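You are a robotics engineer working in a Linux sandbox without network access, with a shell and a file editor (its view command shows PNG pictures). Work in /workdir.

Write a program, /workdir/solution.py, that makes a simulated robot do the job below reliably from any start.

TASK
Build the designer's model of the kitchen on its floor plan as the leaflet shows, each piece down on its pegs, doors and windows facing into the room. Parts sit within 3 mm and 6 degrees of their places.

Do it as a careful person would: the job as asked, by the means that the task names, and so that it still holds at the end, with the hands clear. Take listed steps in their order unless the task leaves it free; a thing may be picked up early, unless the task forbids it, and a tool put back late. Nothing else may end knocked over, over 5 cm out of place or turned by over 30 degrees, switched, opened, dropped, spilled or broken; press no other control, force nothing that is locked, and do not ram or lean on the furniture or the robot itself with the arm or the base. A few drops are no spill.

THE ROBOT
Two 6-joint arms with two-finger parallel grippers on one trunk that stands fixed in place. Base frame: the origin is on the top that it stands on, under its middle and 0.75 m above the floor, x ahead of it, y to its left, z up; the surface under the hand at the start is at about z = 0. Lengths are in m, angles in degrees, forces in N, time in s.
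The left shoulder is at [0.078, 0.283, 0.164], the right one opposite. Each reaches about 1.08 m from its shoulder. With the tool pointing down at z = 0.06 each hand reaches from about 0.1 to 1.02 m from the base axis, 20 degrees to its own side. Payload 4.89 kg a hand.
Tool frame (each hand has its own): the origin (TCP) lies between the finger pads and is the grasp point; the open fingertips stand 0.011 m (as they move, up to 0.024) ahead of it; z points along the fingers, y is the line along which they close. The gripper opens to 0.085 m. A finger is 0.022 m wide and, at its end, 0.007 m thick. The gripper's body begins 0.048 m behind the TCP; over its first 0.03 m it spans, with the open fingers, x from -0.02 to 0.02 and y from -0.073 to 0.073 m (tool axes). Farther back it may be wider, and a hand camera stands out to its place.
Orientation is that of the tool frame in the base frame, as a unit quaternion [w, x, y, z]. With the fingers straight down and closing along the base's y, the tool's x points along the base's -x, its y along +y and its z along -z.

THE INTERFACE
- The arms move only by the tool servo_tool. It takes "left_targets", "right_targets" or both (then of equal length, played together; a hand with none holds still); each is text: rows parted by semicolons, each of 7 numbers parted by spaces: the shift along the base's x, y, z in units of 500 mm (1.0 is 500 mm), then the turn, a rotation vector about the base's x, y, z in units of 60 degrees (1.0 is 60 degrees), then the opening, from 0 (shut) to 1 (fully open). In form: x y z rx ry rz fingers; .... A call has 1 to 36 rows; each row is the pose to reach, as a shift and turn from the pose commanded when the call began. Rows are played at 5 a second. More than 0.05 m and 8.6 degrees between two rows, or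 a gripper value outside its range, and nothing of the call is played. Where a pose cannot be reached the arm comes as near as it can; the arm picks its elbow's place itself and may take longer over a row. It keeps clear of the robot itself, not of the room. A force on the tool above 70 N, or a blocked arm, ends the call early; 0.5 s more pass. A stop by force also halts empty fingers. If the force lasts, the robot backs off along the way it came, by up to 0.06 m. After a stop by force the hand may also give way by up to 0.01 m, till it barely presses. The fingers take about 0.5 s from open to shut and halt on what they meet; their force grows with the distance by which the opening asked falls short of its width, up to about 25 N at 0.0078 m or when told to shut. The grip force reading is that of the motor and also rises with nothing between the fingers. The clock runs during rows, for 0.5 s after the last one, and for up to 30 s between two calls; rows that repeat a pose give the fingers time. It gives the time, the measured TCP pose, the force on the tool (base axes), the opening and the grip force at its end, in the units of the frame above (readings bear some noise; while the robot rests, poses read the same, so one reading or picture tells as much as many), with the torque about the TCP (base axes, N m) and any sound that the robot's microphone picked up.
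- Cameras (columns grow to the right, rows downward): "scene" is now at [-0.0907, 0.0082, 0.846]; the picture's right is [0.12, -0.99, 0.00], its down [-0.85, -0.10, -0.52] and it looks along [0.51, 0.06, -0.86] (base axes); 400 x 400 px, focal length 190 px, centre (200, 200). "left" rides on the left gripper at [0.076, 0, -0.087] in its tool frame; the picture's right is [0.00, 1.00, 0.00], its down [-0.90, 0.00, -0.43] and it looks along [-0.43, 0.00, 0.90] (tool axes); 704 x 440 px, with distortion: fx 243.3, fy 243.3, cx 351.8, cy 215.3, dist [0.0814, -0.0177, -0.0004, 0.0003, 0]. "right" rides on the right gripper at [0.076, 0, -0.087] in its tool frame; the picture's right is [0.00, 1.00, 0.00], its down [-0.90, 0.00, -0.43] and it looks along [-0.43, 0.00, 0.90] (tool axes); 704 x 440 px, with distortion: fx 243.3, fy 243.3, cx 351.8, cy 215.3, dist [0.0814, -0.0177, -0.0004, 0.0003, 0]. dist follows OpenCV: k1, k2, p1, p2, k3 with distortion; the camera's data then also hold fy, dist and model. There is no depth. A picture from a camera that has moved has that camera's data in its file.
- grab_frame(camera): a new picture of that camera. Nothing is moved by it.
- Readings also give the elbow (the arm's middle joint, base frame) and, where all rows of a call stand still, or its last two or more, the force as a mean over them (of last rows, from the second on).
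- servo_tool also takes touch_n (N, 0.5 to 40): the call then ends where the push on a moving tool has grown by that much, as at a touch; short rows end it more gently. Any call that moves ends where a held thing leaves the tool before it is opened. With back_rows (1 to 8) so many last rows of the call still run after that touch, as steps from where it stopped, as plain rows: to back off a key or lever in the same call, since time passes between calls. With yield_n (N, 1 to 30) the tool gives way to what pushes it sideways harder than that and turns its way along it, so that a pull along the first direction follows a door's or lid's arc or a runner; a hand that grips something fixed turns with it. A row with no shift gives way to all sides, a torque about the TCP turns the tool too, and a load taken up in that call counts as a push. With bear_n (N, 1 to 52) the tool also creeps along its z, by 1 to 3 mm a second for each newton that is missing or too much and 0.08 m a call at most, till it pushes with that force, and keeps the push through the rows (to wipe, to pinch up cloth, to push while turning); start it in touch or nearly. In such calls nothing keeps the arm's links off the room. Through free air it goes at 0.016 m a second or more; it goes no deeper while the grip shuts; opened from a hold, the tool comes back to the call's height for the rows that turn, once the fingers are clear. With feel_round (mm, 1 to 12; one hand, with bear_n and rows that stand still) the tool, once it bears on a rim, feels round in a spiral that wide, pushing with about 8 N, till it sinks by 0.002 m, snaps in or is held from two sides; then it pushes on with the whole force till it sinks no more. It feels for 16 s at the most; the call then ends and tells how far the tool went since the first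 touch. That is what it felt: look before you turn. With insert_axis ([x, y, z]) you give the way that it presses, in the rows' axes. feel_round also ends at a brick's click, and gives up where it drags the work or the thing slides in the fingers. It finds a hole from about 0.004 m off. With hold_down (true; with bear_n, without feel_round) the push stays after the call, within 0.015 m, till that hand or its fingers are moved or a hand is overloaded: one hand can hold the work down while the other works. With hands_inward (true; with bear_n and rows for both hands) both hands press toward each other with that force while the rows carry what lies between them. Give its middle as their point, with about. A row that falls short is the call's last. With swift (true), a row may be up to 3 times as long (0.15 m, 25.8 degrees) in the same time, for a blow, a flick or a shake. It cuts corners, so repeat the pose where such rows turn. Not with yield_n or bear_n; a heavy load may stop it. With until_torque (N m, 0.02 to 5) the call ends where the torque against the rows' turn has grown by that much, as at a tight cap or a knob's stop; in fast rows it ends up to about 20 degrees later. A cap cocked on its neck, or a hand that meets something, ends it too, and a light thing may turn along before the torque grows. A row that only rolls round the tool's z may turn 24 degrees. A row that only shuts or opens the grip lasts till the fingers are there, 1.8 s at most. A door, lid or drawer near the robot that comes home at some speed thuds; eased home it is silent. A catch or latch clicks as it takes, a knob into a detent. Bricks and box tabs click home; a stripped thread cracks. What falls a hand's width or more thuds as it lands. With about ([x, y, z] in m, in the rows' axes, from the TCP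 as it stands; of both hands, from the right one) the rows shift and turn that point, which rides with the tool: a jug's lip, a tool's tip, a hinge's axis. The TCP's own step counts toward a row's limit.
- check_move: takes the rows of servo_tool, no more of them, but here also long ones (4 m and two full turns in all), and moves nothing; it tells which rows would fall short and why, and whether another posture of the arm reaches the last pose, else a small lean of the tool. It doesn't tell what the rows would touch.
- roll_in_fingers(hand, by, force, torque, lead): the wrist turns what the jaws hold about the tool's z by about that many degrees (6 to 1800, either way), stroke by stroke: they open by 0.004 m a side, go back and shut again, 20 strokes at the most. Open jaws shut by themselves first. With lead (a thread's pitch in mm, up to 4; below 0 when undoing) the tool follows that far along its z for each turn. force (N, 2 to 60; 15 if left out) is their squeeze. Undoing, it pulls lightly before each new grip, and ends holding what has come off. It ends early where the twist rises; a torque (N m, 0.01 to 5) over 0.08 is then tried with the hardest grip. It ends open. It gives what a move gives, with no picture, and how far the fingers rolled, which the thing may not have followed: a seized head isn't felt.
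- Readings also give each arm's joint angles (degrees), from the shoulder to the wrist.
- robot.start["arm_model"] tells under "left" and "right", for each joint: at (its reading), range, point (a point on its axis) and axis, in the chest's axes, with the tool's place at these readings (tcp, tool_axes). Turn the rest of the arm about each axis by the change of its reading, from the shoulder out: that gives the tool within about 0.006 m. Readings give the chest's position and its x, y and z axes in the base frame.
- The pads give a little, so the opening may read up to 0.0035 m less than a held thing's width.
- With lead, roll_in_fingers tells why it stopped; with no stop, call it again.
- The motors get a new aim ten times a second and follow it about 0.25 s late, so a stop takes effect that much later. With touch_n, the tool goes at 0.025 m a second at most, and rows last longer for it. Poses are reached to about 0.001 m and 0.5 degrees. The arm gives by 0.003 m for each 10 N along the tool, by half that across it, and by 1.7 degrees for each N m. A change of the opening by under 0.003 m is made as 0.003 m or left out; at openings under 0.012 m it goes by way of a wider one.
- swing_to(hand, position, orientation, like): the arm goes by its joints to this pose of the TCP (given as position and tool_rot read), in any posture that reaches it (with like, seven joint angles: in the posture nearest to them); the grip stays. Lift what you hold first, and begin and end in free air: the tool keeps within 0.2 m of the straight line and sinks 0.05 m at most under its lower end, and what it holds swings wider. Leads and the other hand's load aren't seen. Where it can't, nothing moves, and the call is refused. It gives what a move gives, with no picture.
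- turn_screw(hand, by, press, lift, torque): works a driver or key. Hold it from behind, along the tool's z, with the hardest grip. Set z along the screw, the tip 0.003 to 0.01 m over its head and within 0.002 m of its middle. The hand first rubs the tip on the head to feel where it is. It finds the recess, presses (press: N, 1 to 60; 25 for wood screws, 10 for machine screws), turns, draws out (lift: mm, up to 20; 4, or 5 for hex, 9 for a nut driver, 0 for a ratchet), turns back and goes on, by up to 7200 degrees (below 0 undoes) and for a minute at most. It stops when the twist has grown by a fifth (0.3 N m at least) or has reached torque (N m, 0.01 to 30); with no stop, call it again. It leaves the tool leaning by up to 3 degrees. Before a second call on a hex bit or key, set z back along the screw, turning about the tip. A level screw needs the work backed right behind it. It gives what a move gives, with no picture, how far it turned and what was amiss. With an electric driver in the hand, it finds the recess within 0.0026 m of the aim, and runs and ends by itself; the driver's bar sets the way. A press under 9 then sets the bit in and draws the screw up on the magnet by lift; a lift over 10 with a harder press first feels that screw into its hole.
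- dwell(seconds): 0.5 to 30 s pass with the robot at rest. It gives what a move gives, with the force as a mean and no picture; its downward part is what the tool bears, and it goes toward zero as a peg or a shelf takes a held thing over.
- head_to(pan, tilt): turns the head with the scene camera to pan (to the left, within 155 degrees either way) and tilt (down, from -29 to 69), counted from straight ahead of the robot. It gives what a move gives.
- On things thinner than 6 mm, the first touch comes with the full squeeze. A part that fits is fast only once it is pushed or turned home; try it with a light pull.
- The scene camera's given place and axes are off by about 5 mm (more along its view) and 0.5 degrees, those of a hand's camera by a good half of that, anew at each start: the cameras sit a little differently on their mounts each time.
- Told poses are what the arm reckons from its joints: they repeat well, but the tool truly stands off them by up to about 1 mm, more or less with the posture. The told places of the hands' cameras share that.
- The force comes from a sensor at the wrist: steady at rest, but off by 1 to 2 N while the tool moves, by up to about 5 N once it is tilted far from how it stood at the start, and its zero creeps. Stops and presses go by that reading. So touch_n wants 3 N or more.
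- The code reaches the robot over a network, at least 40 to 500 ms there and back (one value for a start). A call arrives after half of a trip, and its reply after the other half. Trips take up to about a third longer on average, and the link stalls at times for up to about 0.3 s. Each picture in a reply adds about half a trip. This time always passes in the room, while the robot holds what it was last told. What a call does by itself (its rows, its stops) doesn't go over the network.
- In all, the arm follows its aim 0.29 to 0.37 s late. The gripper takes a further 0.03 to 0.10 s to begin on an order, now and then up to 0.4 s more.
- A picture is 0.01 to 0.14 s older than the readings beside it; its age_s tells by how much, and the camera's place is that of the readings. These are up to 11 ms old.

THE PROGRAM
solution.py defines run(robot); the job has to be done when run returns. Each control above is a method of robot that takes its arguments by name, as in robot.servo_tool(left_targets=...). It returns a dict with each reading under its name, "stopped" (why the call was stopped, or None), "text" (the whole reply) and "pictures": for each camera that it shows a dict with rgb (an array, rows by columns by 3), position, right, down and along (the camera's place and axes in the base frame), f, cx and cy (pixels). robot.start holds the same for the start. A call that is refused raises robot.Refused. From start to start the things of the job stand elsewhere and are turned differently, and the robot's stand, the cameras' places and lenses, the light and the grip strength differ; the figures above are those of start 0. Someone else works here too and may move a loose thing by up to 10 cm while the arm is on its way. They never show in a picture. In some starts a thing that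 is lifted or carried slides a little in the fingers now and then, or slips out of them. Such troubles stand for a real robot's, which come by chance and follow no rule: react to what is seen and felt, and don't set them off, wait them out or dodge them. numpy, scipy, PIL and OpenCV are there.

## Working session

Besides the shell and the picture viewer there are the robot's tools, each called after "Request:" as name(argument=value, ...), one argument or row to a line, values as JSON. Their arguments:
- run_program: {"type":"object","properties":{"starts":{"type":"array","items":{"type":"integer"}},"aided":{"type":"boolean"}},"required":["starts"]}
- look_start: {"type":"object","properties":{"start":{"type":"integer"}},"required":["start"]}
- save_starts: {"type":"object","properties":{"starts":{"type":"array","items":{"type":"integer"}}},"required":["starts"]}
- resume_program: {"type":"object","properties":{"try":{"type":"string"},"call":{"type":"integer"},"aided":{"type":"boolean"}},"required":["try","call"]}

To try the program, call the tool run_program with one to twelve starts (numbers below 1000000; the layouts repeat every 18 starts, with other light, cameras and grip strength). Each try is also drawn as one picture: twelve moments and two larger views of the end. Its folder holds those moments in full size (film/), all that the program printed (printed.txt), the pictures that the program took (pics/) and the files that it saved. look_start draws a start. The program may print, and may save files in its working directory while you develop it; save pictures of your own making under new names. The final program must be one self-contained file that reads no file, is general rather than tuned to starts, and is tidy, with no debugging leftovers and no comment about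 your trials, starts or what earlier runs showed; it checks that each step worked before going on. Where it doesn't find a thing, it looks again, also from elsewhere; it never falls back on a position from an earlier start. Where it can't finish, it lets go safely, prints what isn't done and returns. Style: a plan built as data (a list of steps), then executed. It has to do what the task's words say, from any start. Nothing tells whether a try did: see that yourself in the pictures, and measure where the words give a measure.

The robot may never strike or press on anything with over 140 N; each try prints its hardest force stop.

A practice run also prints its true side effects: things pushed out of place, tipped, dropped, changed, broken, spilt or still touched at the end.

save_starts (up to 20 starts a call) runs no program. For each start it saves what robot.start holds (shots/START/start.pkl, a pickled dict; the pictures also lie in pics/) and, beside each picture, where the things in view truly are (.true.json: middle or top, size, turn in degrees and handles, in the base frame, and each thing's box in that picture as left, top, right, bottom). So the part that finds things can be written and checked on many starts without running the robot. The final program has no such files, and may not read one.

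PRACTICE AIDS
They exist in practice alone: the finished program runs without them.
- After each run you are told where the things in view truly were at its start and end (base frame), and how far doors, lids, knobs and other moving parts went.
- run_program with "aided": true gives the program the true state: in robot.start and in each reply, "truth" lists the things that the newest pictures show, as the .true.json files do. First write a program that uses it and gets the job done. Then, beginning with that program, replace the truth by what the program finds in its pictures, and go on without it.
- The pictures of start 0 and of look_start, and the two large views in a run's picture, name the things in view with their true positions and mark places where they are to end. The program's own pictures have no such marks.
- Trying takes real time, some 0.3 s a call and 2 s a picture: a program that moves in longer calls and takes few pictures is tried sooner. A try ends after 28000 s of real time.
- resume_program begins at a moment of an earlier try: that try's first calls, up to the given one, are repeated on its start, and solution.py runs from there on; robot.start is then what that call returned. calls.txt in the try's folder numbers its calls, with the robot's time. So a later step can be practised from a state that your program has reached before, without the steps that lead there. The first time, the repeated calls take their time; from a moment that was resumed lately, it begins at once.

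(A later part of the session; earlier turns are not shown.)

Request:
run_program(
  starts=[0,1,2,5,11,12],
  aided=true,
)

```text
start 0: the program ran to its end; ended at 3341 s after 1375 calls; force stops 12, the hardest at 105 N; side effects: none; picture: runs/017_start0/film.png
truly, at the start (base frame, m): model floor middle [0.346, 0.046, 0.013], turned -89.0 degrees; model drawer chest middle [0.277, -0.251, 0.028], turned -90.0 degrees; model beadboard niche middle [0.324, -0.195, 0.017], turned -90.0 degrees; model china cupboard middle [0.409, -0.217, 0.024], turned -100.0 degrees; model pantry middle [0.671, -0.247, 0.066], turned -13.0 degrees; model pantry middle [0.408, -0.303, 0.066], turned -100.0 degrees; model crown molding middle [0.156, -0.282, 0.006], turned 1.0 degrees; model fridge middle [0.669, 0.388, 0.052], turned -156.0 degrees; model fridge cupboard middle [0.584, 0.354, 0.016], turned 147.0 degrees; model island base middle [0.325, 0.313, 0.025], turned -180.0 degrees; model island top middle [0.194, 0.339, 0.005], turned 15.0 degrees; model sink unit middle [0.498, 0.364, 0.024], turned -168.0 degrees; model sink counter middle [0.414, 0.312, 0.012], turned 162.0 degrees; model microwave middle [0.21, -0.347, 0.009], turned 34.0 degrees; model pedal bin middle [0.624, -0.215, 0.012], turned 128.0 degrees; model hutch wall middle [0.29, 0.526, 0.078], turned 4.0 degrees
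truly, at the end (base frame, m): model floor middle [0.346, 0.046, 0.013], turned -89.0 degrees; model drawer chest middle [0.442, -0.043, 0.048], turned -89.0 degrees; model beadboard niche middle [0.45, -0.042, 0.087], turned -89.0 degrees; model china cupboard middle [0.448, -0.042, 0.121], turned -89.0 degrees; model pantry middle [0.443, -0.097, 0.086], turned -89.0 degrees; model pantry middle [0.442, 0.011, 0.086], turned -89.0 degrees; model crown molding middle [0.442, -0.043, 0.151], turned 91.0 degrees; model fridge middle [0.437, 0.052, 0.072], turned -89.0 degrees; model fridge cupboard middle [0.437, 0.052, 0.134], turned -89.0 degrees; model island base middle [0.29, 0.078, 0.045], turned -89.0 degrees; model island top middle [0.194, 0.339, 0.005], turned 15.0 degrees; model sink unit middle [0.293, 0.186, 0.044], turned -90.0 degrees; model sink counter middle [0.414, 0.312, 0.012], turned 162.0 degrees; model microwave middle [0.21, -0.347, 0.009], turned 34.0 degrees; model pedal bin middle [0.624, -0.215, 0.012], turned 128.0 degrees; model hutch wall middle [0.29, 0.526, 0.078], turned 4.0 degrees
 short.
At the hutch wall: the right arm fell short.
At the hutch wall: the right arm fell short.
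At the hutch wall: the right arm fell short.
At the hutch wall: the right arm fell short.
At the hutch wall: the right arm fell short.
At the hutch wall: the right arm fell short.
 2705 FAILED the hutch wall isn't in its place
At the patio door wall: the right arm fell short.
At the patio door wall: the right arm fell short.
At the patio door wall: the right arm fell short.
At the patio door wall: the right arm fell short.
At the patio door wall: the right arm fell short.
At the patio door wall: the right arm fell short.
At the patio door wall: the right arm fell short.
At the patio door wall: the right arm fell short.
At the patio door wall: the right arm fell short.
 2911 FAILED the patio door wall isn't in its place
At the window wall: the right arm fell short.
At the window wall: the right arm fell short.
At the window wall: the right arm fell short.
At the window wall: the right arm fell short.
At the window wall: the right arm fell short.
At the window wall: the right arm fell short.
At the window wall: the right arm fell short.
At the window wall: the right arm fell short.
At the window wall: the right arm fell short.
 3118 FAILED the window wall isn't in its place
 3151   stands fridge cupboard True 0.82/0.83/242 [0.3,0.4,-0.1][-0.7,-0.3,-0.0] looks 0 true [0.9,-0.6,0.0] 0
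 3151   stands china cupboard True 1.00/1.00/43 [-1.0,0.0,1.5][0.0,-0.3,0.0] looks 0 true [0.3,0.6,0.5] 0
 3151   stands crown molding True 0.70/0.71/211 [-0.3,-0.1,0.6][0.1,0.7,-0.2] looks 0 true [-0.2,-0.3,0.0] -180
 3183 examine balustrade False 0.66 -> 0.16 [-0.09,-0.07,0.03] true-est None
 3204 examine balustrade False 0.62 -> 0.52 [0.33,-0.02,0.03] true-est None
 3242 examine balustrade False 0.61 -> 0.52 [0.33,0.01,0.03] true-est None
 3271 examine balustrade False 0.56 -> 0.28 [-0.06,-0.16,0.03] true-est None
 3289 examine balustrade False 0.54 -> 0.42 [0.3,-0.03,0.05] true-est None
 3306 examine balustrade False 0.50 -> 0.24 [-0.08,-0.13,0.01] true-est None
 3327 detect [0.26,0.7,-0.47,-0.03] missing [] [('windo', 83, '[0.468,-0.466,0.063]', '[0.0,0.0,1.0]'), ('balus', 80, '[0.48,-0.253,0.053]', '[1.0,0.0,0.0]'), ('balus', 62, '[0.48,-0.252,0.053]', '[-1.0,-0.0,-0.0]'), ('balus', 45, '[0.474,-0.244,0.053]', '[-1.0,-0.0,-0.0]')]
Not in place: balustrade, island top, sink counter, pedal bin, microwave, arch, hutch wall, patio door wall, window wall.
 3341 end cpu 426 pics 276

start 1: the program ran to its end; ended at 4409 s after 1800 calls; force stops 1, the hardest at 70 N; side effects: none; picture: runs/017_start1/film.png
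truly, at the start (base frame, m): model floor middle [0.364, 0.051, 0.013], turned -91.0 degrees; model drawer chest middle [0.278, -0.197, 0.028], turned 118.0 degrees; model beadboard niche middle [0.349, -0.204, 0.017], turned -83.0 degrees; model china cupboard middle [0.42, -0.194, 0.024], turned -91.0 degrees; model pantry middle [0.14, -0.214, 0.066], turned -40.0 degrees; model pantry middle [0.369, -0.286, 0.066], turned -92.0 degrees; model crown molding middle [0.152, -0.341, 0.006], turned -86.0 degrees; model fridge middle [0.566, 0.331, 0.052], turned 43.0 degrees; model fridge cupboard middle [0.66, 0.401, 0.016], turned 77.0 degrees; model island base middle [0.327, 0.329, 0.025], turned 177.0 degrees; model island top middle [0.244, 0.343, 0.005], turned -8.0 degrees; model sink unit middle [0.473, 0.325, 0.024], turned -172.0 degrees; model sink counter middle [0.525, 0.483, 0.012], turned -5.0 degrees; model microwave middle [0.607, -0.237, 0.009], turned -129.0 degrees; model pedal bin middle [0.6, -0.366, 0.012], turned -66.0 degrees; model hutch wall middle [0.334, 0.503, 0.078], turned -4.0 degrees
truly, at the end (base frame, m): model floor middle [0.365, 0.05, 0.013], turned -91.0 degrees; model drawer chest middle [0.459, -0.041, 0.048], turned -91.0 degrees; model beadboard niche middle [0.466, -0.041, 0.087], turned -91.0 degrees; model china cupboard middle [0.463, -0.041, 0.121], turned -91.0 degrees; model pantry middle [0.458, -0.096, 0.086], turned -91.0 degrees; model pantry middle [0.46, 0.013, 0.086], turned -91.0 degrees; model crown molding middle [0.459, -0.041, 0.151], turned -91.0 degrees; model fridge middle [0.566, 0.331, 0.052], turned 43.0 degrees; model fridge cupboard middle [0.66, 0.401, 0.016], turned 77.0 degrees; model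 island base middle [0.311, 0.085, 0.045], turned -91.0 degrees; model island top middle [0.311, 0.085, 0.068], turned 89.0 degrees; model sink unit middle [0.317, 0.18, 0.047], turned -91.0 degrees; model sink counter middle [0.317, 0.171, 0.075], turned -91.0 degrees; model hutch wall middle [0.495, -0.012, 0.09], turned -91.0 degrees; model arch middle [0.537, 0.159, 0.076], turned -91.0 degrees; model patio door wall middle [0.356, -0.115, 0.083], turned -91.0 degrees
.0,1.0]'), ('micro', 46, '[0.312,-0.083,0.034]', '[0.0,0.0,1.0]'), ('micro', 44, '[0.313,-0.084,0.028]', '[0.0,0.0,1.0]')]
 4124 detect [0.53,0.97,0.38,0.82] missing ['microwave'] [('fridg', 89, '[0.661,0.401,0.016]', '[0.0,0.0,1.0]'), ('fridg', 74, '[0.566,0.331,0.049]', '[0.0,0.0,1.0]'), ('micro', 46, '[0.63,0.747,0.008]', '[0.0,0.0,1.0]'), ('micro', 46, '[0.312,-0.083,0.034]', '[0.0,0.0,1.0]')]
 4149 detect [0.53,0.97,0.38,0.82] missing ['microwave'] [('fridg', 75, '[0.66,0.4,0.016]', '[0.0,0.0,1.0]'), ('fridg', 72, '[0.565,0.332,0.049]', '[0.0,0.0,1.0]'), ('micro', 46, '[0.654,0.787,0.009]', '[0.0,0.0,1.0]'), ('micro', 46, '[0.63,0.747,0.008]', '[0.0,0.0,1.0]')]
 4170 detect [-0.02,0.42,-0.67,-0.23] missing ['microwave'] [('fridg', 75, '[0.66,0.4,0.016]', '[0.0,0.0,1.0]'), ('fridg', 72, '[0.565,0.332,0.049]', '[0.0,0.0,1.0]'), ('micro', 46, '[0.312,-0.083,0.034]', '[0.0,0.0,1.0]'), ('micro', 44, '[0.313,-0.084,0.028]', '[0.0,0.0,1.0]')]
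 4199 detect [-0.02,0.42,-0.67,-0.23] missing ['microwave'] [('fridg', 75, '[0.66,0.4,0.016]', '[0.0,0.0,1.0]'), ('fridg', 72, '[0.565,0.332,0.049]', '[0.0,0.0,1.0]'), ('micro', 46, '[0.312,-0.084,0.033]', '[0.0,0.0,1.0]'), ('micro', 44, '[0.313,-0.084,0.028]', '[0.0,0.0,1.0]')]
 4227 detect [-0.12,0.32,-0.27,0.17] missing [] [('fridg', 72, '[0.565,0.332,0.049]', '[0.0,0.0,1.0]'), ('micro', 61, '[0.241,0.015,0.03]', '[0.0,0.0,1.0]'), ('micro', 60, '[0.287,0.022,0.033]', '[-1.0,-0.0,-0.0]'), ('micro', 53, '[-0.056,0.139,0.014]', '[0.0,1.0,0.0]')]
 4262 examine microwave False 0.61 -> 0.45 [0.24,0.02,0.03] true-est None
 4288 examine microwave False 0.60 -> 0.53 [0.29,0.02,0.04] true-est None
At the microwave: the left arm fell short.
 4318 STOPPED stopped in row 6 (left hand): the force on the tool passed its limit at 70 N (the readings are from after the stop); the
At the microwave: the left arm was stopped in row 6 (left hand): the force on the tool passed its limit at 70 N (the readings are from after the stop); the commanded pose is now the measured one.
At the microwave: the left arm fell short.
At the microwave: the left arm fell short.
At the microwave: the left arm fell short.
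At the microwave: the left arm fell short.
 4357 FAILED the microwave isn't in its place
At the arch: the left arm fell short.
At the hutch wall: the left arm fell short.
At the patio door wall: the left arm fell short.
At the window wall: the left arm fell short.
Not in place: fridge, fridge cupboard, microwave.
 4409 end cpu 570 pics 484

start 2: the program ran to its end; ended at 340 s after 188 calls; force stops 0; side effects: none; picture: runs/017_start2/film.png
truly, at the start (base frame, m): model floor middle [0.35, 0.058, 0.013], turned -94.0 degrees; model drawer chest middle [0.625, -0.249, 0.028], turned -155.0 degrees; model beadboard niche middle [0.263, -0.283, 0.017], turned -50.0 degrees; model china cupboard middle [0.389, -0.202, 0.024], turned 70.0 degrees; model pantry middle [0.253, 0.151, 0.034], turned -173.0 degrees; model pantry middle [0.555, -0.447, 0.066], turned 98.0 degrees; model crown molding middle [0.272, -0.189, 0.006], turned -2.0 degrees; model fridge middle [0.601, 0.327, 0.052], turned -62.0 degrees; model fridge cupboard middle [0.513, 0.328, 0.016], turned 71.0 degrees; model island base middle [0.367, 0.336, 0.025], turned 93.0 degrees; model sink unit middle [0.629, 0.447, 0.024], turned -180.0 degrees; model sink counter middle [0.448, 0.41, 0.012], turned 83.0 degrees; model microwave middle [0.403, -0.304, 0.009], turned -51.0 degrees; model hutch wall middle [0.319, 0.53, 0.078], turned -2.0 degrees; model arch middle [0.318, 0.48, 0.078], turned -2.0 degrees; model patio door wall middle [0.37, -0.377, 0.071], turned -89.0 degrees
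truly, at the end (base frame, m): model floor middle [0.35, 0.058, 0.013], turned -94.0 degrees; model drawer chest middle [0.625, -0.249, 0.028], turned -155.0 degrees; model beadboard niche middle [0.263, -0.283, 0.017], turned -50.0 degrees; model china cupboard middle [0.389, -0.202, 0.024], turned 70.0 degrees; model pantry middle [0.253, 0.151, 0.034], turned -173.0 degrees; model pantry middle [0.555, -0.447, 0.066], turned 98.0 degrees; model crown molding middle [0.272, -0.189, 0.006], turned -2.0 degrees; model fridge middle [0.601, 0.327, 0.052], turned -62.0 degrees; model fridge cupboard middle [0.513, 0.328, 0.016], turned 71.0 degrees; model island base middle [0.367, 0.336, 0.025], turned 93.0 degrees; model island top middle [0.196, 0.349, 0.005], turned -4.0 degrees; model sink unit middle [0.629, 0.447, 0.024], turned -180.0 degrees; model sink counter middle [0.448, 0.41, 0.012], turned 83.0 degrees; model microwave middle [0.403, -0.304, 0.009], turned -51.0 degrees; model hutch wall middle [0.319, 0.53, 0.078], turned -2.0 degrees; model arch middle [0.318, 0.48, 0.078], turned -2.0 degrees
ks 0
  206 PICK pantry left [0.25,0.15,0.03] w33 o49 contact [7.0,0.0,60.0] lean 45 merit 0.12
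At the patio door wall: row 4 steps farther than a row can; nothing moved.
  206 FAILED the patio door wall isn't in its place
  206 face pantry True [1.31,0.42,-1.22,-1.49] looks 0
  206 PICK pantry left [0.25,0.15,0.03] w33 o49 contact [7.0,0.0,60.0] lean 45 merit 0.12
At the window wall: row 4 steps farther than a row can; nothing moved.
  206 face pantry True [1.31,0.42,-1.22,-1.49] looks 0
  206 PICK pantry left [0.25,0.15,0.03] w33 o49 contact [7.0,0.0,60.0] lean 45 merit 0.12
At the window wall: row 4 steps farther than a row can; nothing moved.
  206 face pantry True [1.31,0.42,-1.22,-1.49] looks 0
  206 PICK pantry left [0.25,0.15,0.03] w33 o49 contact [7.0,0.0,60.0] lean 45 merit 0.12
At the window wall: row 4 steps farther than a row can; nothing moved.
  206 face pantry True [1.31,0.42,-1.22,-1.49] looks 0
  206 PICK pantry left [0.25,0.15,0.03] w33 o49 contact [7.0,0.0,60.0] lean 45 merit 0.12
At the window wall: row 4 steps farther than a row can; nothing moved.
  206 face pantry True [1.31,0.42,-1.22,-1.49] looks 0
  206 PICK pantry left [0.25,0.15,0.03] w33 o49 contact [7.0,0.0,60.0] lean 45 merit 0.12
At the window wall: row 4 steps farther than a row can; nothing moved.
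  206 face pantry True [1.31,0.42,-1.22,-1.49] looks 0
  206 PICK pantry left [0.25,0.15,0.03] w33 o49 contact [7.0,0.0,60.0] lean 45 merit 0.12
At the window wall: row 4 steps farther than a row can; nothing moved.
  206 face pantry True [1.31,0.42,-1.22,-1.49] looks 0
  206 PICK pantry left [0.25,0.15,0.03] w33 o49 contact [7.0,0.0,60.0] lean 45 merit 0.12
At the window wall: row 4 steps farther than a row can; nothing moved.
  206 face pantry True [1.31,0.42,-1.22,-1.49] looks 0
  206 PICK pantry left [0.25,0.15,0.03] w33 o49 contact [7.0,0.0,60.0] lean 45 merit 0.12
At the window wall: row 4 steps farther than a row can; nothing moved.
  206 face pantry True [1.31,0.42,-1.22,-1.49] looks 0
  206 PICK pantry left [0.25,0.15,0.03] w33 o49 contact [7.0,0.0,60.0] lean 45 merit 0.12
At the window wall: row 4 steps farther than a row can; nothing moved.
  206 FAILED the window wall isn't in its place
Not in place: drawer chest, fridge, beadboard niche, fridge cupboard, pantry, china cupboard, pantry, crown molding, knee wall, island base, sink unit, balustrade, island top, sink counter, pedal bin, microwave, arch, hutch wall, patio door wall, window wall.
  340 end cpu 182 pics 28

start 5: the program ran to its end; ended at 2429 s after 1027 calls; force stops 0; side effects: none; picture: runs/017_start5/film.png
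truly, at the start (base frame, m): model floor middle [0.36, -0.049, 0.013], turned -85.0 degrees; model drawer chest middle [0.17, -0.291, 0.028], turned -136.0 degrees; model beadboard niche middle [0.347, -0.347, 0.017], turned 104.0 degrees; model china cupboard middle [0.407, -0.332, 0.024], turned -87.0 degrees; model pantry middle [0.61, -0.353, 0.066], turned -110.0 degrees; model crown molding middle [0.232, -0.414, 0.006], turned 2.0 degrees; model fridge middle [0.555, 0.314, 0.052], turned -69.0 degrees; model fridge cupboard middle [0.54, 0.226, 0.016], turned 150.0 degrees; model island base middle [0.333, 0.241, 0.025], turned -180.0 degrees; model island top middle [0.253, 0.234, 0.005], turned 8.0 degrees; model sink unit middle [0.472, 0.235, 0.024], turned 178.0 degrees; model sink counter middle [0.412, 0.223, 0.012], turned 179.0 degrees; model pedal bin middle [0.657, -0.349, 0.012], turned 96.0 degrees; model hutch wall middle [0.334, 0.398, 0.078], turned 5.0 degrees; model arch middle [0.338, 0.349, 0.078], turned 5.0 degrees; model patio door wall middle [0.373, -0.478, 0.071], turned -90.0 degrees
truly, at the end (base frame, m): model floor middle [0.36, -0.049, 0.013], turned -85.0 degrees; model drawer chest middle [0.17, -0.291, 0.028], turned -136.0 degrees; model beadboard niche middle [0.347, -0.347, 0.017], turned 104.0 degrees; model china cupboard middle [0.407, -0.332, 0.024], turned -87.0 degrees; model pantry middle [0.458, -0.076, 0.086], turned -85.0 degrees; model pantry middle [0.355, -0.577, 0.066], turned 90.0 degrees; model crown molding middle [0.232, -0.414, 0.006], turned 2.0 degrees; model fridge middle [0.555, 0.314, 0.052], turned -69.0 degrees; model fridge cupboard middle [0.54, 0.226, 0.016], turned 150.0 degrees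; model island base middle [0.333, 0.241, 0.025], turned -180.0 degrees; model island top middle [0.253, 0.234, 0.005], turned 8.0 degrees; model sink unit middle [0.461, 0.263, 0.024], turned 179.0 degrees; model sink counter middle [0.412, 0.223, 0.012], turned 179.0 degrees; model hutch wall middle [0.334, 0.398, 0.078], turned 5.0 degrees; model arch middle [0.338, 0.349, 0.078], turned 5.0 degrees; model patio door wall middle [0.373, -0.483, 0.071], turned -90.0 degrees
the right arm finds no way.
At the pedal bin: the right arm finds no way.
At the pedal bin: the right arm finds no way.
At the pedal bin: the right arm finds no way.
At the pedal bin: the right arm finds no way.
At the pedal bin: the right arm finds no way.
 2428 FAILED the pedal bin isn't in its place
At the arch: the right arm finds no way.
At the arch: the right arm finds no way.
At the arch: the right arm finds no way.
At the arch: the right arm finds no way.
At the arch: the right arm finds no way.
At the arch: the right arm finds no way.
At the arch: the right arm finds no way.
At the arch: the right arm finds no way.
At the arch: the right arm finds no way.
 2428 FAILED the arch isn't in its place
At the hutch wall: the right arm finds no way.
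At the hutch wall: the right arm finds no way.
At the hutch wall: the right arm finds no way.
At the hutch wall: the right arm finds no way.
At the hutch wall: the right arm finds no way.
At the hutch wall: the right arm finds no way.
At the hutch wall: the right arm finds no way.
At the hutch wall: the right arm finds no way.
At the hutch wall: the right arm finds no way.
 2428 FAILED the hutch wall isn't in its place
At the patio door wall: the right arm finds no way.
At the patio door wall: the right arm finds no way.
At the patio door wall: the right arm finds no way.
At the patio door wall: the right arm finds no way.
At the patio door wall: the right arm finds no way.
At the patio door wall: the right arm finds no way.
At the patio door wall: the right arm finds no way.
At the patio door wall: the right arm finds no way.
At the patio door wall: the right arm finds no way.
 2428 FAILED the patio door wall isn't in its place
At the window wall: the right arm finds no way.
At the window wall: the right arm finds no way.
At the window wall: the right arm finds no way.
At the window wall: the right arm finds no way.
At the window wall: the right arm finds no way.
At the window wall: the right arm finds no way.
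At the window wall: the right arm finds no way.
At the window wall: the right arm finds no way.
At the window wall: the right arm finds no way.
 2428 FAILED the window wall isn't in its place
Stopped: the right arm finds no way.
Not in place: drawer chest, fridge, beadboard niche, fridge cupboard, china cupboard, pantry, crown molding, knee wall, island base, sink unit, balustrade, island top, sink counter, pedal bin, microwave, arch, hutch wall, patio door wall, window wall.
 2428 end cpu 723 pics 292

start 11: the program ran to its end; ended at 3753 s after 1430 calls; force stops 0; side effects: none; picture: runs/017_start11/film.png
truly, at the start (base frame, m): model floor middle [0.263, -0.071, 0.013], turned -93.0 degrees; model drawer chest middle [0.191, -0.321, 0.028], turned -88.0 degrees; model beadboard niche middle [0.243, -0.317, 0.017], turned -90.0 degrees; model china cupboard middle [0.307, -0.332, 0.024], turned -76.0 degrees; model pantry middle [0.453, -0.437, 0.066], turned -180.0 degrees; model pantry middle [0.187, -0.408, 0.066], turned 159.0 degrees; model crown molding middle [-0.04, -0.299, 0.006], turned -22.0 degrees; model fridge middle [0.502, 0.301, 0.052], turned -101.0 degrees; model fridge cupboard middle [0.492, 0.206, 0.016], turned -165.0 degrees; model island base middle [0.233, 0.222, 0.025], turned 180.0 degrees; model island top middle [0.099, 0.264, 0.005], turned 8.0 degrees; model sink unit middle [0.371, 0.22, 0.024], turned 172.0 degrees; model sink counter middle [0.297, 0.221, 0.012], turned -179.0 degrees; model hutch wall middle [0.305, 0.418, 0.078], turned 4.0 degrees; model arch middle [0.308, 0.368, 0.078], turned 4.0 degrees; model patio door wall middle [0.315, -0.505, 0.071], turned -90.0 degrees
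truly, at the end (base frame, m): model floor middle [0.263, -0.071, 0.013], turned -93.0 degrees; model drawer chest middle [0.354, -0.165, 0.048], turned -93.0 degrees; model china cupboard middle [0.307, -0.332, 0.024], turned -76.0 degrees; model pantry middle [0.453, -0.437, 0.066], turned -180.0 degrees; model crown molding middle [-0.04, -0.299, 0.006], turned -22.0 degrees; model fridge middle [0.354, -0.069, 0.072], turned -92.0 degrees; model fridge cupboard middle [0.492, 0.206, 0.016], turned -165.0 degrees; model island base middle [0.233, 0.222, 0.025], turned 180.0 degrees; model island top middle [0.099, 0.264, 0.005], turned 8.0 degrees; model sink unit middle [0.371, 0.22, 0.024], turned 172.0 degrees; model sink counter middle [0.297, 0.221, 0.012], turned -179.0 degrees; model microwave middle [0.246, -0.42, 0.009], turned 41.0 degrees; model hutch wall middle [0.305, 0.418, 0.078], turned 4.0 degrees; model arch middle [0.308, 0.368, 0.078], turned 4.0 degrees; model patio door wall middle [0.315, -0.505, 0.071], turned -90.0 degrees; model window wall middle [0.314, -0.555, 0.063], turned -90.0 degrees
't be taken.
 3411 examine crown molding True 0.78 -> 0.77 [0.22,0.07,0.02] true-est [-257.9,-367.9,-14.6] 161
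 3411 face crown molding True [0.0,-2.14] looks 0
At the patio door wall: the crown molding can't be taken.
 3411 FAILED the patio door wall isn't in its place
 3441 examine crown molding True 0.77 -> 0.80 [0.22,0.07,0.02] true-est [-257.9,-367.8,-14.8] 161
 3441 face crown molding True [0.0,-2.14] looks 0
At the window wall: the crown molding can't be taken.
 3470 examine crown molding True 0.80 -> 0.78 [0.22,0.07,0.02] true-est [-257.7,-367.9,-14.9] 161
 3470 face crown molding True [0.0,-2.14] looks 0
At the window wall: the crown molding can't be taken.
 3501 examine crown molding True 0.78 -> 0.77 [0.22,0.07,0.02] true-est [-257.8,-368.0,-14.7] 161
 3501 face crown molding True [0.0,-2.14] looks 0
At the window wall: the crown molding can't be taken.
 3532 examine crown molding True 0.77 -> 0.79 [0.22,0.07,0.02] true-est [-257.8,-367.8,-14.9] 161
 3532 face crown molding True [0.0,-2.14] looks 0
At the window wall: the crown molding can't be taken.
 3562 examine crown molding True 0.79 -> 0.76 [0.22,0.07,0.02] true-est [-257.9,-368.0,-14.6] 161
 3562 face crown molding True [0.0,-2.14] looks 0
At the window wall: the crown molding can't be taken.
 3592 examine crown molding True 0.76 -> 0.78 [0.22,0.07,0.02] true-est [-257.9,-367.8,-14.9] 161
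 3592 face crown molding True [0.0,-2.14] looks 0
At the window wall: the crown molding can't be taken.
 3622 examine crown molding True 0.78 -> 0.79 [0.22,0.07,0.02] true-est [-257.6,-367.7,-14.9] 161
 3622 face crown molding True [0.0,-2.14] looks 0
At the window wall: the crown molding can't be taken.
 3652 examine crown molding True 0.79 -> 0.77 [0.22,0.07,0.02] true-est [-257.7,-367.6,-14.9] 161
 3652 face crown molding True [0.0,-2.14] looks 0
At the window wall: the crown molding can't be taken.
 3682 examine crown molding True 0.77 -> 0.78 [0.22,0.07,0.02] true-est [-257.9,-367.9,-14.8] 161
 3682 face crown molding True [0.0,-2.14] looks 0
At the window wall: the crown molding can't be taken.
 3682 FAILED the window wall isn't in its place
 3747 examine crown molding True 0.78 -> 0.78 [0.22,0.07,0.02] true-est [-257.6,-367.8,-14.9] 161
Not in place: beadboard niche, fridge cupboard, pantry, china cupboard, pantry, crown molding, knee wall, island base, sink unit, balustrade, island top, sink counter, pedal bin, microwave, arch, hutch wall, patio door wall, window wall.
 3753 end cpu 881 pics 313

start 12: the program ran to its end; ended at 637 s after 334 calls; force stops 0; side effects: none; picture: runs/017_start12/film.png
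truly, at the start (base frame, m): model floor middle [0.346, 0.054, 0.013], turned -88.0 degrees; model drawer chest middle [0.456, -0.233, 0.028], turned 49.0 degrees; model beadboard niche middle [0.338, -0.202, 0.017], turned -69.0 degrees; model china cupboard middle [0.326, -0.283, 0.024], turned 177.0 degrees; model pantry middle [0.507, -0.32, 0.066], turned 78.0 degrees; model pantry middle [0.254, -0.182, 0.066], turned -88.0 degrees; model crown molding middle [0.199, -0.28, 0.006], turned 3.0 degrees; model fridge middle [0.595, 0.313, 0.052], turned 88.0 degrees; model fridge cupboard middle [0.529, 0.362, 0.016], turned 5.0 degrees; model island base middle [0.332, 0.348, 0.025], turned -173.0 degrees; model island top middle [0.236, 0.333, 0.005], turned 2.0 degrees; model sink unit middle [0.459, 0.325, 0.024], turned 177.0 degrees; model sink counter middle [0.395, 0.33, 0.012], turned -179.0 degrees; model microwave middle [0.192, -0.399, 0.009], turned -136.0 degrees; model hutch wall middle [0.339, 0.499, 0.078], turned 3.0 degrees; model arch middle [0.342, 0.449, 0.078], turned 3.0 degrees
truly, at the end (base frame, m): model floor middle [0.346, 0.054, 0.013], turned -88.0 degrees; model drawer chest middle [0.444, -0.033, 0.048], turned -88.0 degrees; model beadboard niche middle [0.451, -0.033, 0.087], turned -88.0 degrees; model china cupboard middle [0.45, -0.033, 0.121], turned -88.0 degrees; model pantry middle [0.445, -0.088, 0.086], turned -88.0 degrees; model pantry middle [0.442, 0.021, 0.086], turned -88.0 degrees; model crown molding middle [0.464, -0.411, 0.026], turned -6.0 degrees; model fridge middle [0.436, 0.062, 0.072], turned -88.0 degrees; model fridge cupboard middle [0.436, 0.062, 0.134], turned -88.0 degrees; model island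 base middle [0.332, 0.348, 0.025], turned -173.0 degrees; model island top middle [0.236, 0.333, 0.005], turned 2.0 degrees; model sink unit middle [0.459, 0.325, 0.024], turned 177.0 degrees; model sink counter middle [0.395, 0.33, 0.012], turned -179.0 degrees; model microwave middle [0.192, -0.399, 0.009], turned -136.0 degrees; model pedal bin middle [0.264, -0.224, 0.012], turned 41.0 degrees; model hutch wall middle [0.339, 0.499, 0.078], turned 3.0 degrees
there is no place to put the crown molding.
At the hutch wall: there is no place to put the crown molding.
At the hutch wall: there is no place to put the crown molding.
  585 FAILED the hutch wall isn't in its place
At the patio door wall: there is no place to put the crown molding.
At the patio door wall: there is no place to put the crown molding.
At the patio door wall: there is no place to put the crown molding.
At the patio door wall: there is no place to put the crown molding.
At the patio door wall: there is no place to put the crown molding.
At the patio door wall: there is no place to put the crown molding.
At the patio door wall: there is no place to put the crown molding.
At the patio door wall: there is no place to put the crown molding.
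At the patio door wall: there is no place to put the crown molding.
  585 FAILED the patio door wall isn't in its place
At the window wall: there is no place to put the crown molding.
At the window wall: there is no place to put the crown molding.
At the window wall: there is no place to put the crown molding.
At the window wall: there is no place to put the crown molding.
At the window wall: there is no place to put the crown molding.
At the window wall: there is no place to put the crown molding.
At the window wall: there is no place to put the crown molding.
At the window wall: there is no place to put the crown molding.
At the window wall: there is no place to put the crown molding.
  585 FAILED the window wall isn't in its place
  611   stands fridge cupboard True 0.89/0.88/284 [0.1,-0.1,0.4][-0.0,-0.3,0.2] looks 0 true [-0.9,0.2,0.0] 1
  611   stands china cupboard True 0.87/0.89/130 [0.7,0.0,2.1][0.0,-1.3,-0.0] looks 0 true [0.8,0.4,0.5] 1
At the drawer chest: there is no place to put the crown molding.
At the fridge: there is no place to put the crown molding.
At the beadboard niche: there is no place to put the crown molding.
At the fridge cupboard: there is no place to put the crown molding.
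At the pantry: there is no place to put the crown molding.
At the china cupboard: there is no place to put the crown molding.
At the pantry: there is no place to put the crown molding.
  632 STOPPED stopped in row 14 (right hand): the force on the tool changed by as much as was asked; the commanded pose now lies on th
Not in place: crown molding, knee wall, island base, sink unit, balustrade, island top, sink counter, pedal bin, microwave, arch, hutch wall, patio door wall, window wall.
  637 end cpu 123 pics 97
```

```bash
cd /workdir; cat > dev/show.sh <<'E'
#!/bin/bash
# usage: show.sh run_dir [from_time] [lines]: printed.txt without repeats
awk -v T=${2:-0} '{ if ($1+0>0) t=$1+0; if (t>=T && $0!=p) print substr($0,1,200); p=$0 }' /workdir/runs/$1/printed.txt | head -${3:-100}
E
chmod +x dev/show.sh; dev/show.sh 017_start0 0 135
```

```text
   24 calibrate 0.97 [1.0,1.0,3.7] [0.03,0.1,-0.04]
   77 calibrate 0.99 [-0.7,-0.5,-0.2] [-0.16,0.02,-0.17]
  107 survey [0.346,0.045] -89.0 missing ['china cupboard'] [('fridg', 70), ('sink ', 69), ('arch', 69), ('beadb', 69), ('patio', 69), ('pantr', 69), ('micro', 69), ('balus', 68), ('windo', 65), ('dra
  156 examine arch True 0.70 -> 0.90 [0.29,0.48,0.08] true-est None
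  184 examine patio door wall True 0.69 -> 0.93 [0.47,-0.41,0.07] true-est None
  202 examine window wall True 0.65 -> 0.90 [0.47,-0.46,0.06] true-est None
  224 examine pantry True 0.69 -> 0.69 [0.41,-0.3,0.06] true-est [0.5,1.3,0.5] -180
  243 examine knee wall True 0.64 -> 0.85 [0.47,-0.25,0.03] true-est None
  263 examine balustrade True 0.68 -> 0.69 [0.54,-0.27,0.03] true-est None
  286 examine drawer chest True 0.65 -> 0.93 [0.28,-0.25,0.03] true-est [-0.2,0.7,-0.0] -180
  313 examine fridge cupboard True 0.71 -> 0.92 [0.58,0.35,0.02] true-est [-0.3,-0.2,-0.0] -0
  347 examine beadboard niche True 0.69 -> 0.80 [0.32,-0.19,0.01] true-est [0.3,-0.3,0.5] -179
  365 examine microwave True 0.69 -> 0.76 [0.21,-0.35,0.01] true-est [0.2,1.1,0.5] 0
  395 examine sink counter True 0.70 -> 0.80 [0.42,0.31,0.0] true-est [-1.0,0.9,0.0] 0
  422 examine china cupboard True 0.55 -> 0.81 [0.41,-0.22,0.02] true-est [-0.6,0.4,0.5] -180
  422 face drawer chest True [-1.84,0.1] looks 0
  422 PICK drawer chest right [0.28,-0.25,0.03] w33 o49 contact [2.0,0.0,35.0] lean 12 merit 0.93
  438   over 0.78 true-est [-0.2,0.6,-0.0] 0
  446   lifted w32.8 F [-0.1,-1.4,-2.4] 0.95/0.96/80 slid [-0.0,0.2,0.9][-0.3,-0.3,0.2] true [-0.8,-0.5,-0.2] 0
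  457   sight+ 0.86 0.90/0.92/160 at [-0.0,1.3,16.4][-0.2,-0.2,0.3] slid [0.1,0.4,1.2][-0.1,-0.2,0.2] sd0.2 true [0.2,-0.2,-0.2] 0
  461   sight 0.81 0.86/0.88/76 at [-0.5,0.4,8.3][0.2,0.8,-0.2] slid [-0.3,0.2,1.4][-0.1,0.3,0.3] sd0.3 true [-0.7,0.1,-0.1] 1
  468   push True [2.8,0.6,0.8] 0.2 [3.0,-0.9,4.8] 2.1
  468   sight 0.82 0.87/0.89/77 at [0.8,0.8,0.3][0.2,0.0,-0.2] slid [-0.0,0.2,1.1][-0.2,0.3,0.2] sd0.3 true [0.0,0.1,-0.7] 0
  473   stands drawer chest True 1.00/1.00/121 [-0.5,0.4,1.3][-0.0,0.4,0.2] looks 0 true [0.5,-0.0,0.0] 0
  487 face fridge True [0.0,0.6] looks 1
  487 PICK fridge left [0.67,0.39,0.05] w50 o66 contact [0.0,-0.0,83.0] lean 0 merit 1.00
  501   over 0.79 true-est [-0.5,-0.5,-0.0] -0
  510   lifted w49.9 F [-0.4,0.9,-1.0] 0.96/0.96/96 slid [0.2,0.3,1.2][0.1,-0.1,0.0] true [-0.3,-0.9,-0.7] -0
  526   sight+ 0.91 0.98/0.98/188 at [-0.6,-0.6,16.1][-0.2,0.4,-0.4] slid [-0.4,0.6,0.8][-0.4,0.1,0.1] sd0.2 true [0.2,0.6,0.1] 0
  530   sight 0.91 0.97/0.97/94 at [0.0,-0.2,7.5][-0.1,-0.1,0.2] slid [-0.2,0.8,0.4][-0.4,0.0,0.1] sd0.3 true [0.0,0.7,-0.9] -0
  536   push True [-0.9,-0.7,-0.6] 0.1 [-0.4,-0.8,1.9] 1.3
  536   sight 0.91 0.98/0.98/94 at [0.1,-0.4,0.2][-0.3,0.0,0.2] slid [-0.2,0.6,0.7][-0.6,0.1,0.1] sd0.3 true [-0.1,0.1,-0.5] -0
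  541   stands fridge True 0.98/0.97/137 [-0.1,-0.7,0.2][-0.4,0.1,0.3] looks 0 true [0.8,0.2,-0.0] -0
  541 face beadboard niche True [-1.35,0.4] looks 0
  541 PICK beadboard niche right [0.32,-0.2,0.01] w18 o34 contact [-0.0,0.0,14.0] lean 0 merit 0.94
  559   over 0.62 true-est [0.8,0.4,0.5] 0
  567   lifted w17.9 F [-0.2,-1.8,-1.2] 0.91/0.92/44 slid [0.3,0.3,0.3][-0.1,-0.0,-0.0] true [-0.2,0.4,1.0] -0
  577   sight+ 0.85 0.97/0.97/89 at [0.2,1.4,16.7][0.2,0.2,0.3] slid [-0.2,0.3,1.1][-0.2,0.3,0.0] sd0.4 true [-0.1,0.1,0.4] -0
  581   sight 0.85 1.00/1.00/44 at [0.3,-0.1,8.8][-0.3,-0.3,-0.2] slid [-0.4,-0.1,2.0][-0.3,-0.1,0.1] sd0.4 true [-0.2,0.3,0.3] 0
  588   push True [0.5,0.2,-0.4] 0.0 [0.1,-0.8,5.1] 2.0
  588   sight 0.82 0.84/0.86/44 at [-0.0,0.5,1.0][-0.1,0.2,-0.3] slid [-0.7,-0.1,2.3][-0.3,-0.0,0.1] sd0.5 true [-0.5,0.3,1.3] 0
  593   stands beadboard niche True 0.91/0.87/77 [0.5,0.3,0.6][0.0,-0.6,0.1] looks 0 true [0.2,0.3,0.5] 0
  608 face fridge cupboard True [0.82,0.0] looks 1
  608 PICK fridge cupboard left [0.58,0.35,0.02] w50 o66 contact [0.0,-0.0,17.0] lean 0 merit 1.00
  621   over 0.86 true-est [-0.5,0.2,-0.0] 0
  629   lifted w49.9 F [-0.3,0.6,-0.8] 1.00/1.00/52 slid [-0.3,-0.2,1.2][0.8,-0.1,0.2] true [-0.6,-0.2,-0.6] 0
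  645   sight+ 0.94 0.98/0.99/108 at [0.0,-1.7,14.6][0.0,0.3,-0.2] slid [-0.3,-0.5,-0.9][-0.1,-0.1,0.1] sd0.3 true [-0.6,0.2,-2.2] 0
  649   sight 0.95 0.96/0.92/54 at [-0.0,0.1,7.8][0.2,-0.3,-0.1] slid [-0.4,-0.5,-1.1][-0.1,-0.1,0.1] sd0.4 true [-0.4,0.0,-2.3] 0
  656   push True [0.7,-0.4,0.1] -0.0 [0.5,0.3,5.4] 2.2
  656   sight 0.93 1.00/1.00/55 at [0.1,0.4,0.8][-0.1,-0.1,-0.0] slid [-0.4,-0.9,-0.9][-0.1,-0.1,0.1] sd0.3 true [-0.9,-0.1,-2.4] 0
  661   stands fridge cupboard True 0.96/0.94/101 [0.1,-0.1,0.7][-0.2,-0.4,0.1] looks 0 true [0.7,0.3,0.0] -0
  661 face pantry True [0.0,0.84] looks 0
  661 PICK pantry right [0.41,-0.3,0.06] w33 o49 contact [-0.0,0.0,112.0] lean 0 merit 0.94
  678   over 0.53 true-est [0.5,0.4,0.5] 2
  685   lifted w33.3 F [-0.1,-0.6,-1.1] 1.00/1.00/84 slid [-1.2,-0.3,1.9][-0.0,-1.1,-0.0] true [0.2,0.1,-0.1] -1
  699   sight+ 0.96 0.89/0.88/184 at [8.2,-8.4,93.8][0.1,0.2,0.1] slid [-0.9,0.1,1.4][-0.1,-0.0,-0.0] sd0.3 true [0.2,0.3,0.6] -1
  705 STOPPED stopped in row 6 (right hand): the force on the tool changed by as much as was asked; the commanded pose now lies on the
  718   watch True
  718   sight+* 0.90 0.91 0.77/0.66/222 SLID 0.79/0.85/231 at [11.2,-9.5,91.7][0.0,-0.5,0.1] slid [-0.4,-0.5,1.1][-0.1,-0.7,-0.0] sd0.2 true [-0.3,0.5,0.1] 0
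  728   sight* 0.91 0.91 0.84/0.90/104 at [0.5,-0.2,7.5][-0.1,-0.3,0.1] slid [-0.8,-0.6,1.1][-0.2,-1.0,-0.1] sd0.5 true [-0.6,0.0,0.0] 0
  736   push True [0.3,0.4,0.1] 0.4 [-0.9,-0.6,4.1] 2.4
  736   sight* 0.92 0.93 0.90/0.90/98 at [0.4,0.4,0.8][0.1,-0.3,0.0] slid [-0.8,-0.2,0.9][-0.0,-0.9,-0.1] sd0.5 true [-0.7,1.0,0.3] 0
  741   stands pantry True 0.93/0.93/40 [0.2,0.1,0.6][-0.3,-0.3,0.1] looks 0 true [0.4,0.1,0.5] 0
  756 face china cupboard True [-0.05,0.99] looks 1
  756 PICK china cupboard right [0.41,-0.22,0.02] w22 o38 contact [-0.0,0.0,32.0] lean 0 merit 1.00
  768   over 0.59 true-est [-0.8,0.1,0.5] -0
  776   lifted w22.1 F [-0.4,-1.2,-1.2] 0.97/0.95/61 slid [-0.1,-0.1,1.7][-0.1,0.2,0.0] true [0.3,0.5,0.2] -0
  789   sight+ 0.88 0.88/0.88/112 at [8.4,-1.0,15.4][0.2,0.0,0.3] slid [-0.8,-0.0,0.2][-0.1,-0.1,0.1] sd0.4 true [0.3,0.1,-3.5] 0
  793   sight 0.85 0.75/0.78/32 at [-0.4,0.3,9.5][0.3,-0.1,-0.2] slid [-0.5,-0.4,0.4][-0.1,-0.4,0.1] sd0.7 true [-0.6,0.2,-3.6] 1
  798   push False [-1.2,-0.2,5.7] 1.9
  818   watch True
  818   sight+* 0.90 0.90 0.65/0.65/195 SLID 0.80/0.80/205 at [10.0,-0.9,12.5][0.2,0.8,-0.2] slid [0.3,-0.5,-2.7][-0.1,0.3,0.0] sd0.2 true [0.1,0.0,-4.3] 0
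  824   sight* 0.78 0.90 0.86/0.85/125 at [0.4,-0.6,7.8][-0.3,-0.3,0.2] slid [0.8,-0.6,-3.3][-0.3,0.2,0.1] sd0.3 true [-0.5,-0.4,-3.4] 0
  831   push True [-0.1,-0.5,0.7] -0.1 [-0.6,-1.3,6.4] 2.1
  831   sight* 0.89 0.93 0.91/0.90/120 at [0.1,-0.0,0.6][0.1,-0.2,0.2] slid [0.4,-1.0,-3.2][-0.3,0.1,0.0] sd0.3 true [-0.1,-0.3,-3.5] 0
  837   stands china cupboard True 0.92/0.94/72 [0.6,1.1,0.7][-0.2,-0.6,0.5] looks 0 true [1.4,0.2,0.5] 0
  856 face pantry True [0.34,-0.32] looks 1
  856 PICK pantry right [0.67,-0.25,0.06] w33 o49 contact [-0.0,0.0,110.0] lean 0 merit 1.00
  867   over 0.80 true-est [-1.3,-0.4,0.5] -0
  875   lifted w32.8 F [-0.5,-0.8,-1.4] 1.00/1.00/90 slid [-1.8,0.2,1.1][0.0,-0.0,0.0] true [-1.4,1.3,-0.8] -0
  890   sight+ 0.92 0.97/0.98/97 at [9.0,-0.3,15.7][0.3,0.0,0.1] slid [-0.2,-0.8,0.5][0.0,0.2,0.0] sd0.7 true [-0.4,1.0,-0.1] 0
  896   sight 0.92 1.00/1.00/33 at [0.4,-0.8,7.5][-0.2,0.1,-0.1] slid [-0.0,-0.5,0.4][0.1,0.1,0.0] sd2.2 true [-0.3,0.8,-0.3] 0
  902   push True [-0.6,-0.3,0.4] -0.1 [-1.1,-1.4,4.3] 1.4
  902   sight 0.93 1.00/1.00/31 at [1.8,-0.4,0.6][-0.1,-1.0,-0.1] slid [-0.5,-0.7,0.7][0.0,-0.7,0.1] sd2.3 true [0.2,0.7,0.0] 0
  907   stands pantry True 0.97/0.98/69 [-0.3,-0.5,1.2][-0.5,0.1,0.1] looks 0 true [0.3,0.5,0.5] 0
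  907 PICK crown molding left [0.16,-0.28,0.01] w33 o49 contact [2.0,0.0,8.0] lean 12 merit 0.60
  930   over 0.80 true-est [1.1,1.2,-0.0] -1
  937   lifted w32.8 F [-0.5,0.7,-1.2] 0.82/0.81/98 slid [0.5,-0.4,0.6][0.0,0.7,0.4] true [-0.1,1.1,-0.0] 0
  948   sight+ 0.98 0.76/0.82/200 at [-0.8,-1.9,16.3][0.1,-0.3,0.3] slid [0.9,-0.4,1.2][0.0,0.4,0.4] sd0.2 true [-0.9,1.1,0.5] 0
  952   sight 0.98 0.78/0.83/100 at [-0.2,0.2,8.2][-0.0,0.2,-0.1] slid [1.2,-0.4,1.4][0.1,0.4,0.4] sd0.3 true [-1.0,1.0,0.3] -0
  959   push True [-0.4,0.0,0.1] 0.3 [-0.3,0.0,4.6] 1.8
  959   sight 0.99 0.72/0.73/100 at [0.0,0.3,0.3][0.1,-0.3,-0.1] slid [1.3,-0.3,1.1][0.1,0.4,0.4] sd0.3 true [-0.1,1.2,-0.1] -0
  984   stands crown molding True 0.72/0.72/475 [-0.1,0.2,0.2][1.0,0.2,-0.1] looks 2 true [-0.1,0.5,0.0] -180
  984 PICK knee wall right [0.47,-0.25,0.03] w20 o36 contact [-0.0,0.0,43.0] lean 0 merit 1.00
  996   over 0.66 true-est None
 1004   lifted w20.0 F [-0.3,-1.0,-1.5] 0.79/0.80/33 slid [0.2,0.1,-0.2][-0.0,0.4,0.1] true None
 1019   sight+ 0.98 0.99/0.99/74 at [2.0,-0.6,15.6][0.0,0.7,-0.1] slid [0.4,0.0,0.1][-0.0,0.3,-0.1] sd0.4 true None
 1023   sight 0.98 0.94/0.95/34 at [-0.7,-0.0,8.2][0.0,0.0,-0.1] slid [0.5,0.0,0.2][-0.0,0.3,0.0] sd0.5 true None
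 1027   push False [-4.6,-1.3,9.0] 2.8
 1044   watch True
 1044   sight+* 0.96 0.95 0.99/0.99/172 at [1.3,0.3,15.3][-0.1,0.1,0.4] slid [0.9,0.1,-0.1][-0.2,0.3,-0.2] sd0.2 true None
 1048   sight* 0.98 0.95 0.88/0.90/141 at [-0.8,-0.6,7.6][-0.2,-0.2,-0.0] slid [1.3,-0.2,-1.0][-0.3,0.1,0.1] sd0.2 true None
 1056   push True [-3.0,-0.6,3.5] 1.6 [-4.7,-1.1,3.6] 0.3
 1056   sight* 0.97 0.93 0.78/0.78/88 SLID 0.88/0.89/113 at [1.7,-0.8,-0.1][-0.2,-2.1,-0.5] slid [1.5,0.0,-0.2][-0.3,-2.0,-0.0] sd0.5 true None
 1062   stands knee wall True 0.97/0.98/95 [-0.3,-0.3,1.7][0.0,0.7,0.3] looks 0 true None
 1062 face island base True [-0.88,0.19] looks 0
 1062 PICK island base left [0.32,0.31,0.02] w48 o64 contact [0.0,0.0,28.0] lean 0 merit 1.00
 1095   over 0.62 true-est [0.3,0.6,0.5] -1
 1104   lifted w48.1 F [-0.7,0.8,-2.9] 0.83/0.85/82 slid [0.6,-0.3,0.4][0.2,0.0,0.5] true [-1.2,0.6,-0.5] 0
 1125   sight+ 0.78 0.92/0.93/169 at [0.3,-0.0,18.0][0.7,-0.1,0.7] slid [0.7,-0.8,0.8][0.4,0.1,0.4] sd0.2 true [-1.6,0.7,-0.9] -0
 1129   sight 0.83 0.88/0.89/82 at [-0.4,-0.1,8.3][-0.2,-0.0,0.2] slid [0.6,-0.7,1.2][0.1,0.1,0.6] sd0.3 true [-1.7,0.8,-0.1] 1
 1136   push True [0.0,-4.1,1.1] 0.6 [-2.4,-3.4,9.3] 3.4
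 1136   sight 0.83 0.98/0.98/83 at [0.9,0.7,2.0][-0.1,0.2,0.3] slid [0.6,-0.8,1.2][0.2,0.2,0.6] sd0.3 true [-1.6,0.1,0.0] 1
 1141   stands island base True 0.93/0.91/128 [-0.4,-0.2,0.5][0.4,0.2,-0.1] looks 0 true [-0.9,1.5,0.5] -0
 1141 face sink unit True [-1.2,0.51] looks 0
 1141 PICK sink unit left [0.5,0.36,0.02] w32 o48 contact [0.0,0.0,26.0] lean 0 merit 1.00
 1162   over 0.62 true-est [0.3,1.9,0.5] 0
 1170   lifted w32.0 F [0.2,0.0,-1.1] 0.83/0.85/53 slid [0.4,-1.3,0.4][0.1,0.0,0.3] true [-0.6,1.3,-0.2] 0
 1192   sight+ 0.92 0.61/0.59/103 SLID 0.92/0.92/89 at [-0.7,-1.4,21.9][0.2,0.1,0.5] slid [-0.4,-1.0,6.9][-0.1,-0.0,0.3] sd0.4 true [-2.0,0.7,0.0] -0
 1196 STOPPED stopped in row 5 (left hand): the force on the tool changed by as much as was asked; the commanded pose now lies on the 
 1209   watch True
 1209   sight+* 0.88 0.90 0.46/0.41/204 SLID 0.81/0.83/217 at [2.1,-0.8,8.4][0.5,0.1,0.2] slid [1.3,-1.7,-0.6][0.3,-0.4,0.5] sd0.2 true [-2.3,0.7,0.0] 0
 1214   sight* 0.89 0.91 0.81/0.81/173 at [-0.0,-0.3,8.3][-0.0,0.1,0.2] slid [1.6,-1.6,-0.4][0.3,-0.3,0.4] sd0.2 true [-1.9,0.5,-0.5] 0
 1222   push True [-0.2,0.2,0.1] -0.1 [-0.7,-0.5,3.4] 0.7
 1222   sight* 0.91 0.92 0.83/0.86/122 at [-0.1,0.4,-0.5][0.2,-0.3,-0.3] slid [1.4,-1.9,-0.2][0.2,-0.4,0.5] sd0.3 true [-2.7,0.3,0.3] -0
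 1227   stands sink unit True 0.93/0.90/123 [-0.5,0.4,1.3][0.3,-0.1,-0.3] looks 0 true [-0.5,2.1,0.5] -1
 1227 face balustrade True [9.19,11.97] looks 0
 1227 PICK balustrade right [0.54,-0.27,0.03] w12 o28 contact [-0.0,0.0,47.0] lean 0 merit 0.69
 1250   over 0.74 true-est None
 1258   lifted w12.0 F [-0.2,-1.0,-1.0] 0.86/0.87/49 slid [0.6,0.1,-0.9][-0.0,-0.0,-0.0] true None
 1263 STOPPED stopped in row 8 (right hand): the held thing left the tool; the commanded pose is now the measured one
At the balustrade: the balustrade has left the fingers.
 1280 detect [0.19,0.63,-0.4,0.04] missing [] [('windo', 76, '[0.467,-0.464,0.063]', '[0.0,0.0,1.0]'), ('balus', 71, '[0.425,-0.203,0.006]', '[0.0,1.0,0.0]'), ('balus', 61, '[0.425,-0.19,0.006]', '[0.
 1303 examine balustrade True 0.72 -> 0.68 [0.42,-0.2,0.01] true-est None
 1303 face balustrade True [5.64,5.98,6.8,7.47] looks 0
```

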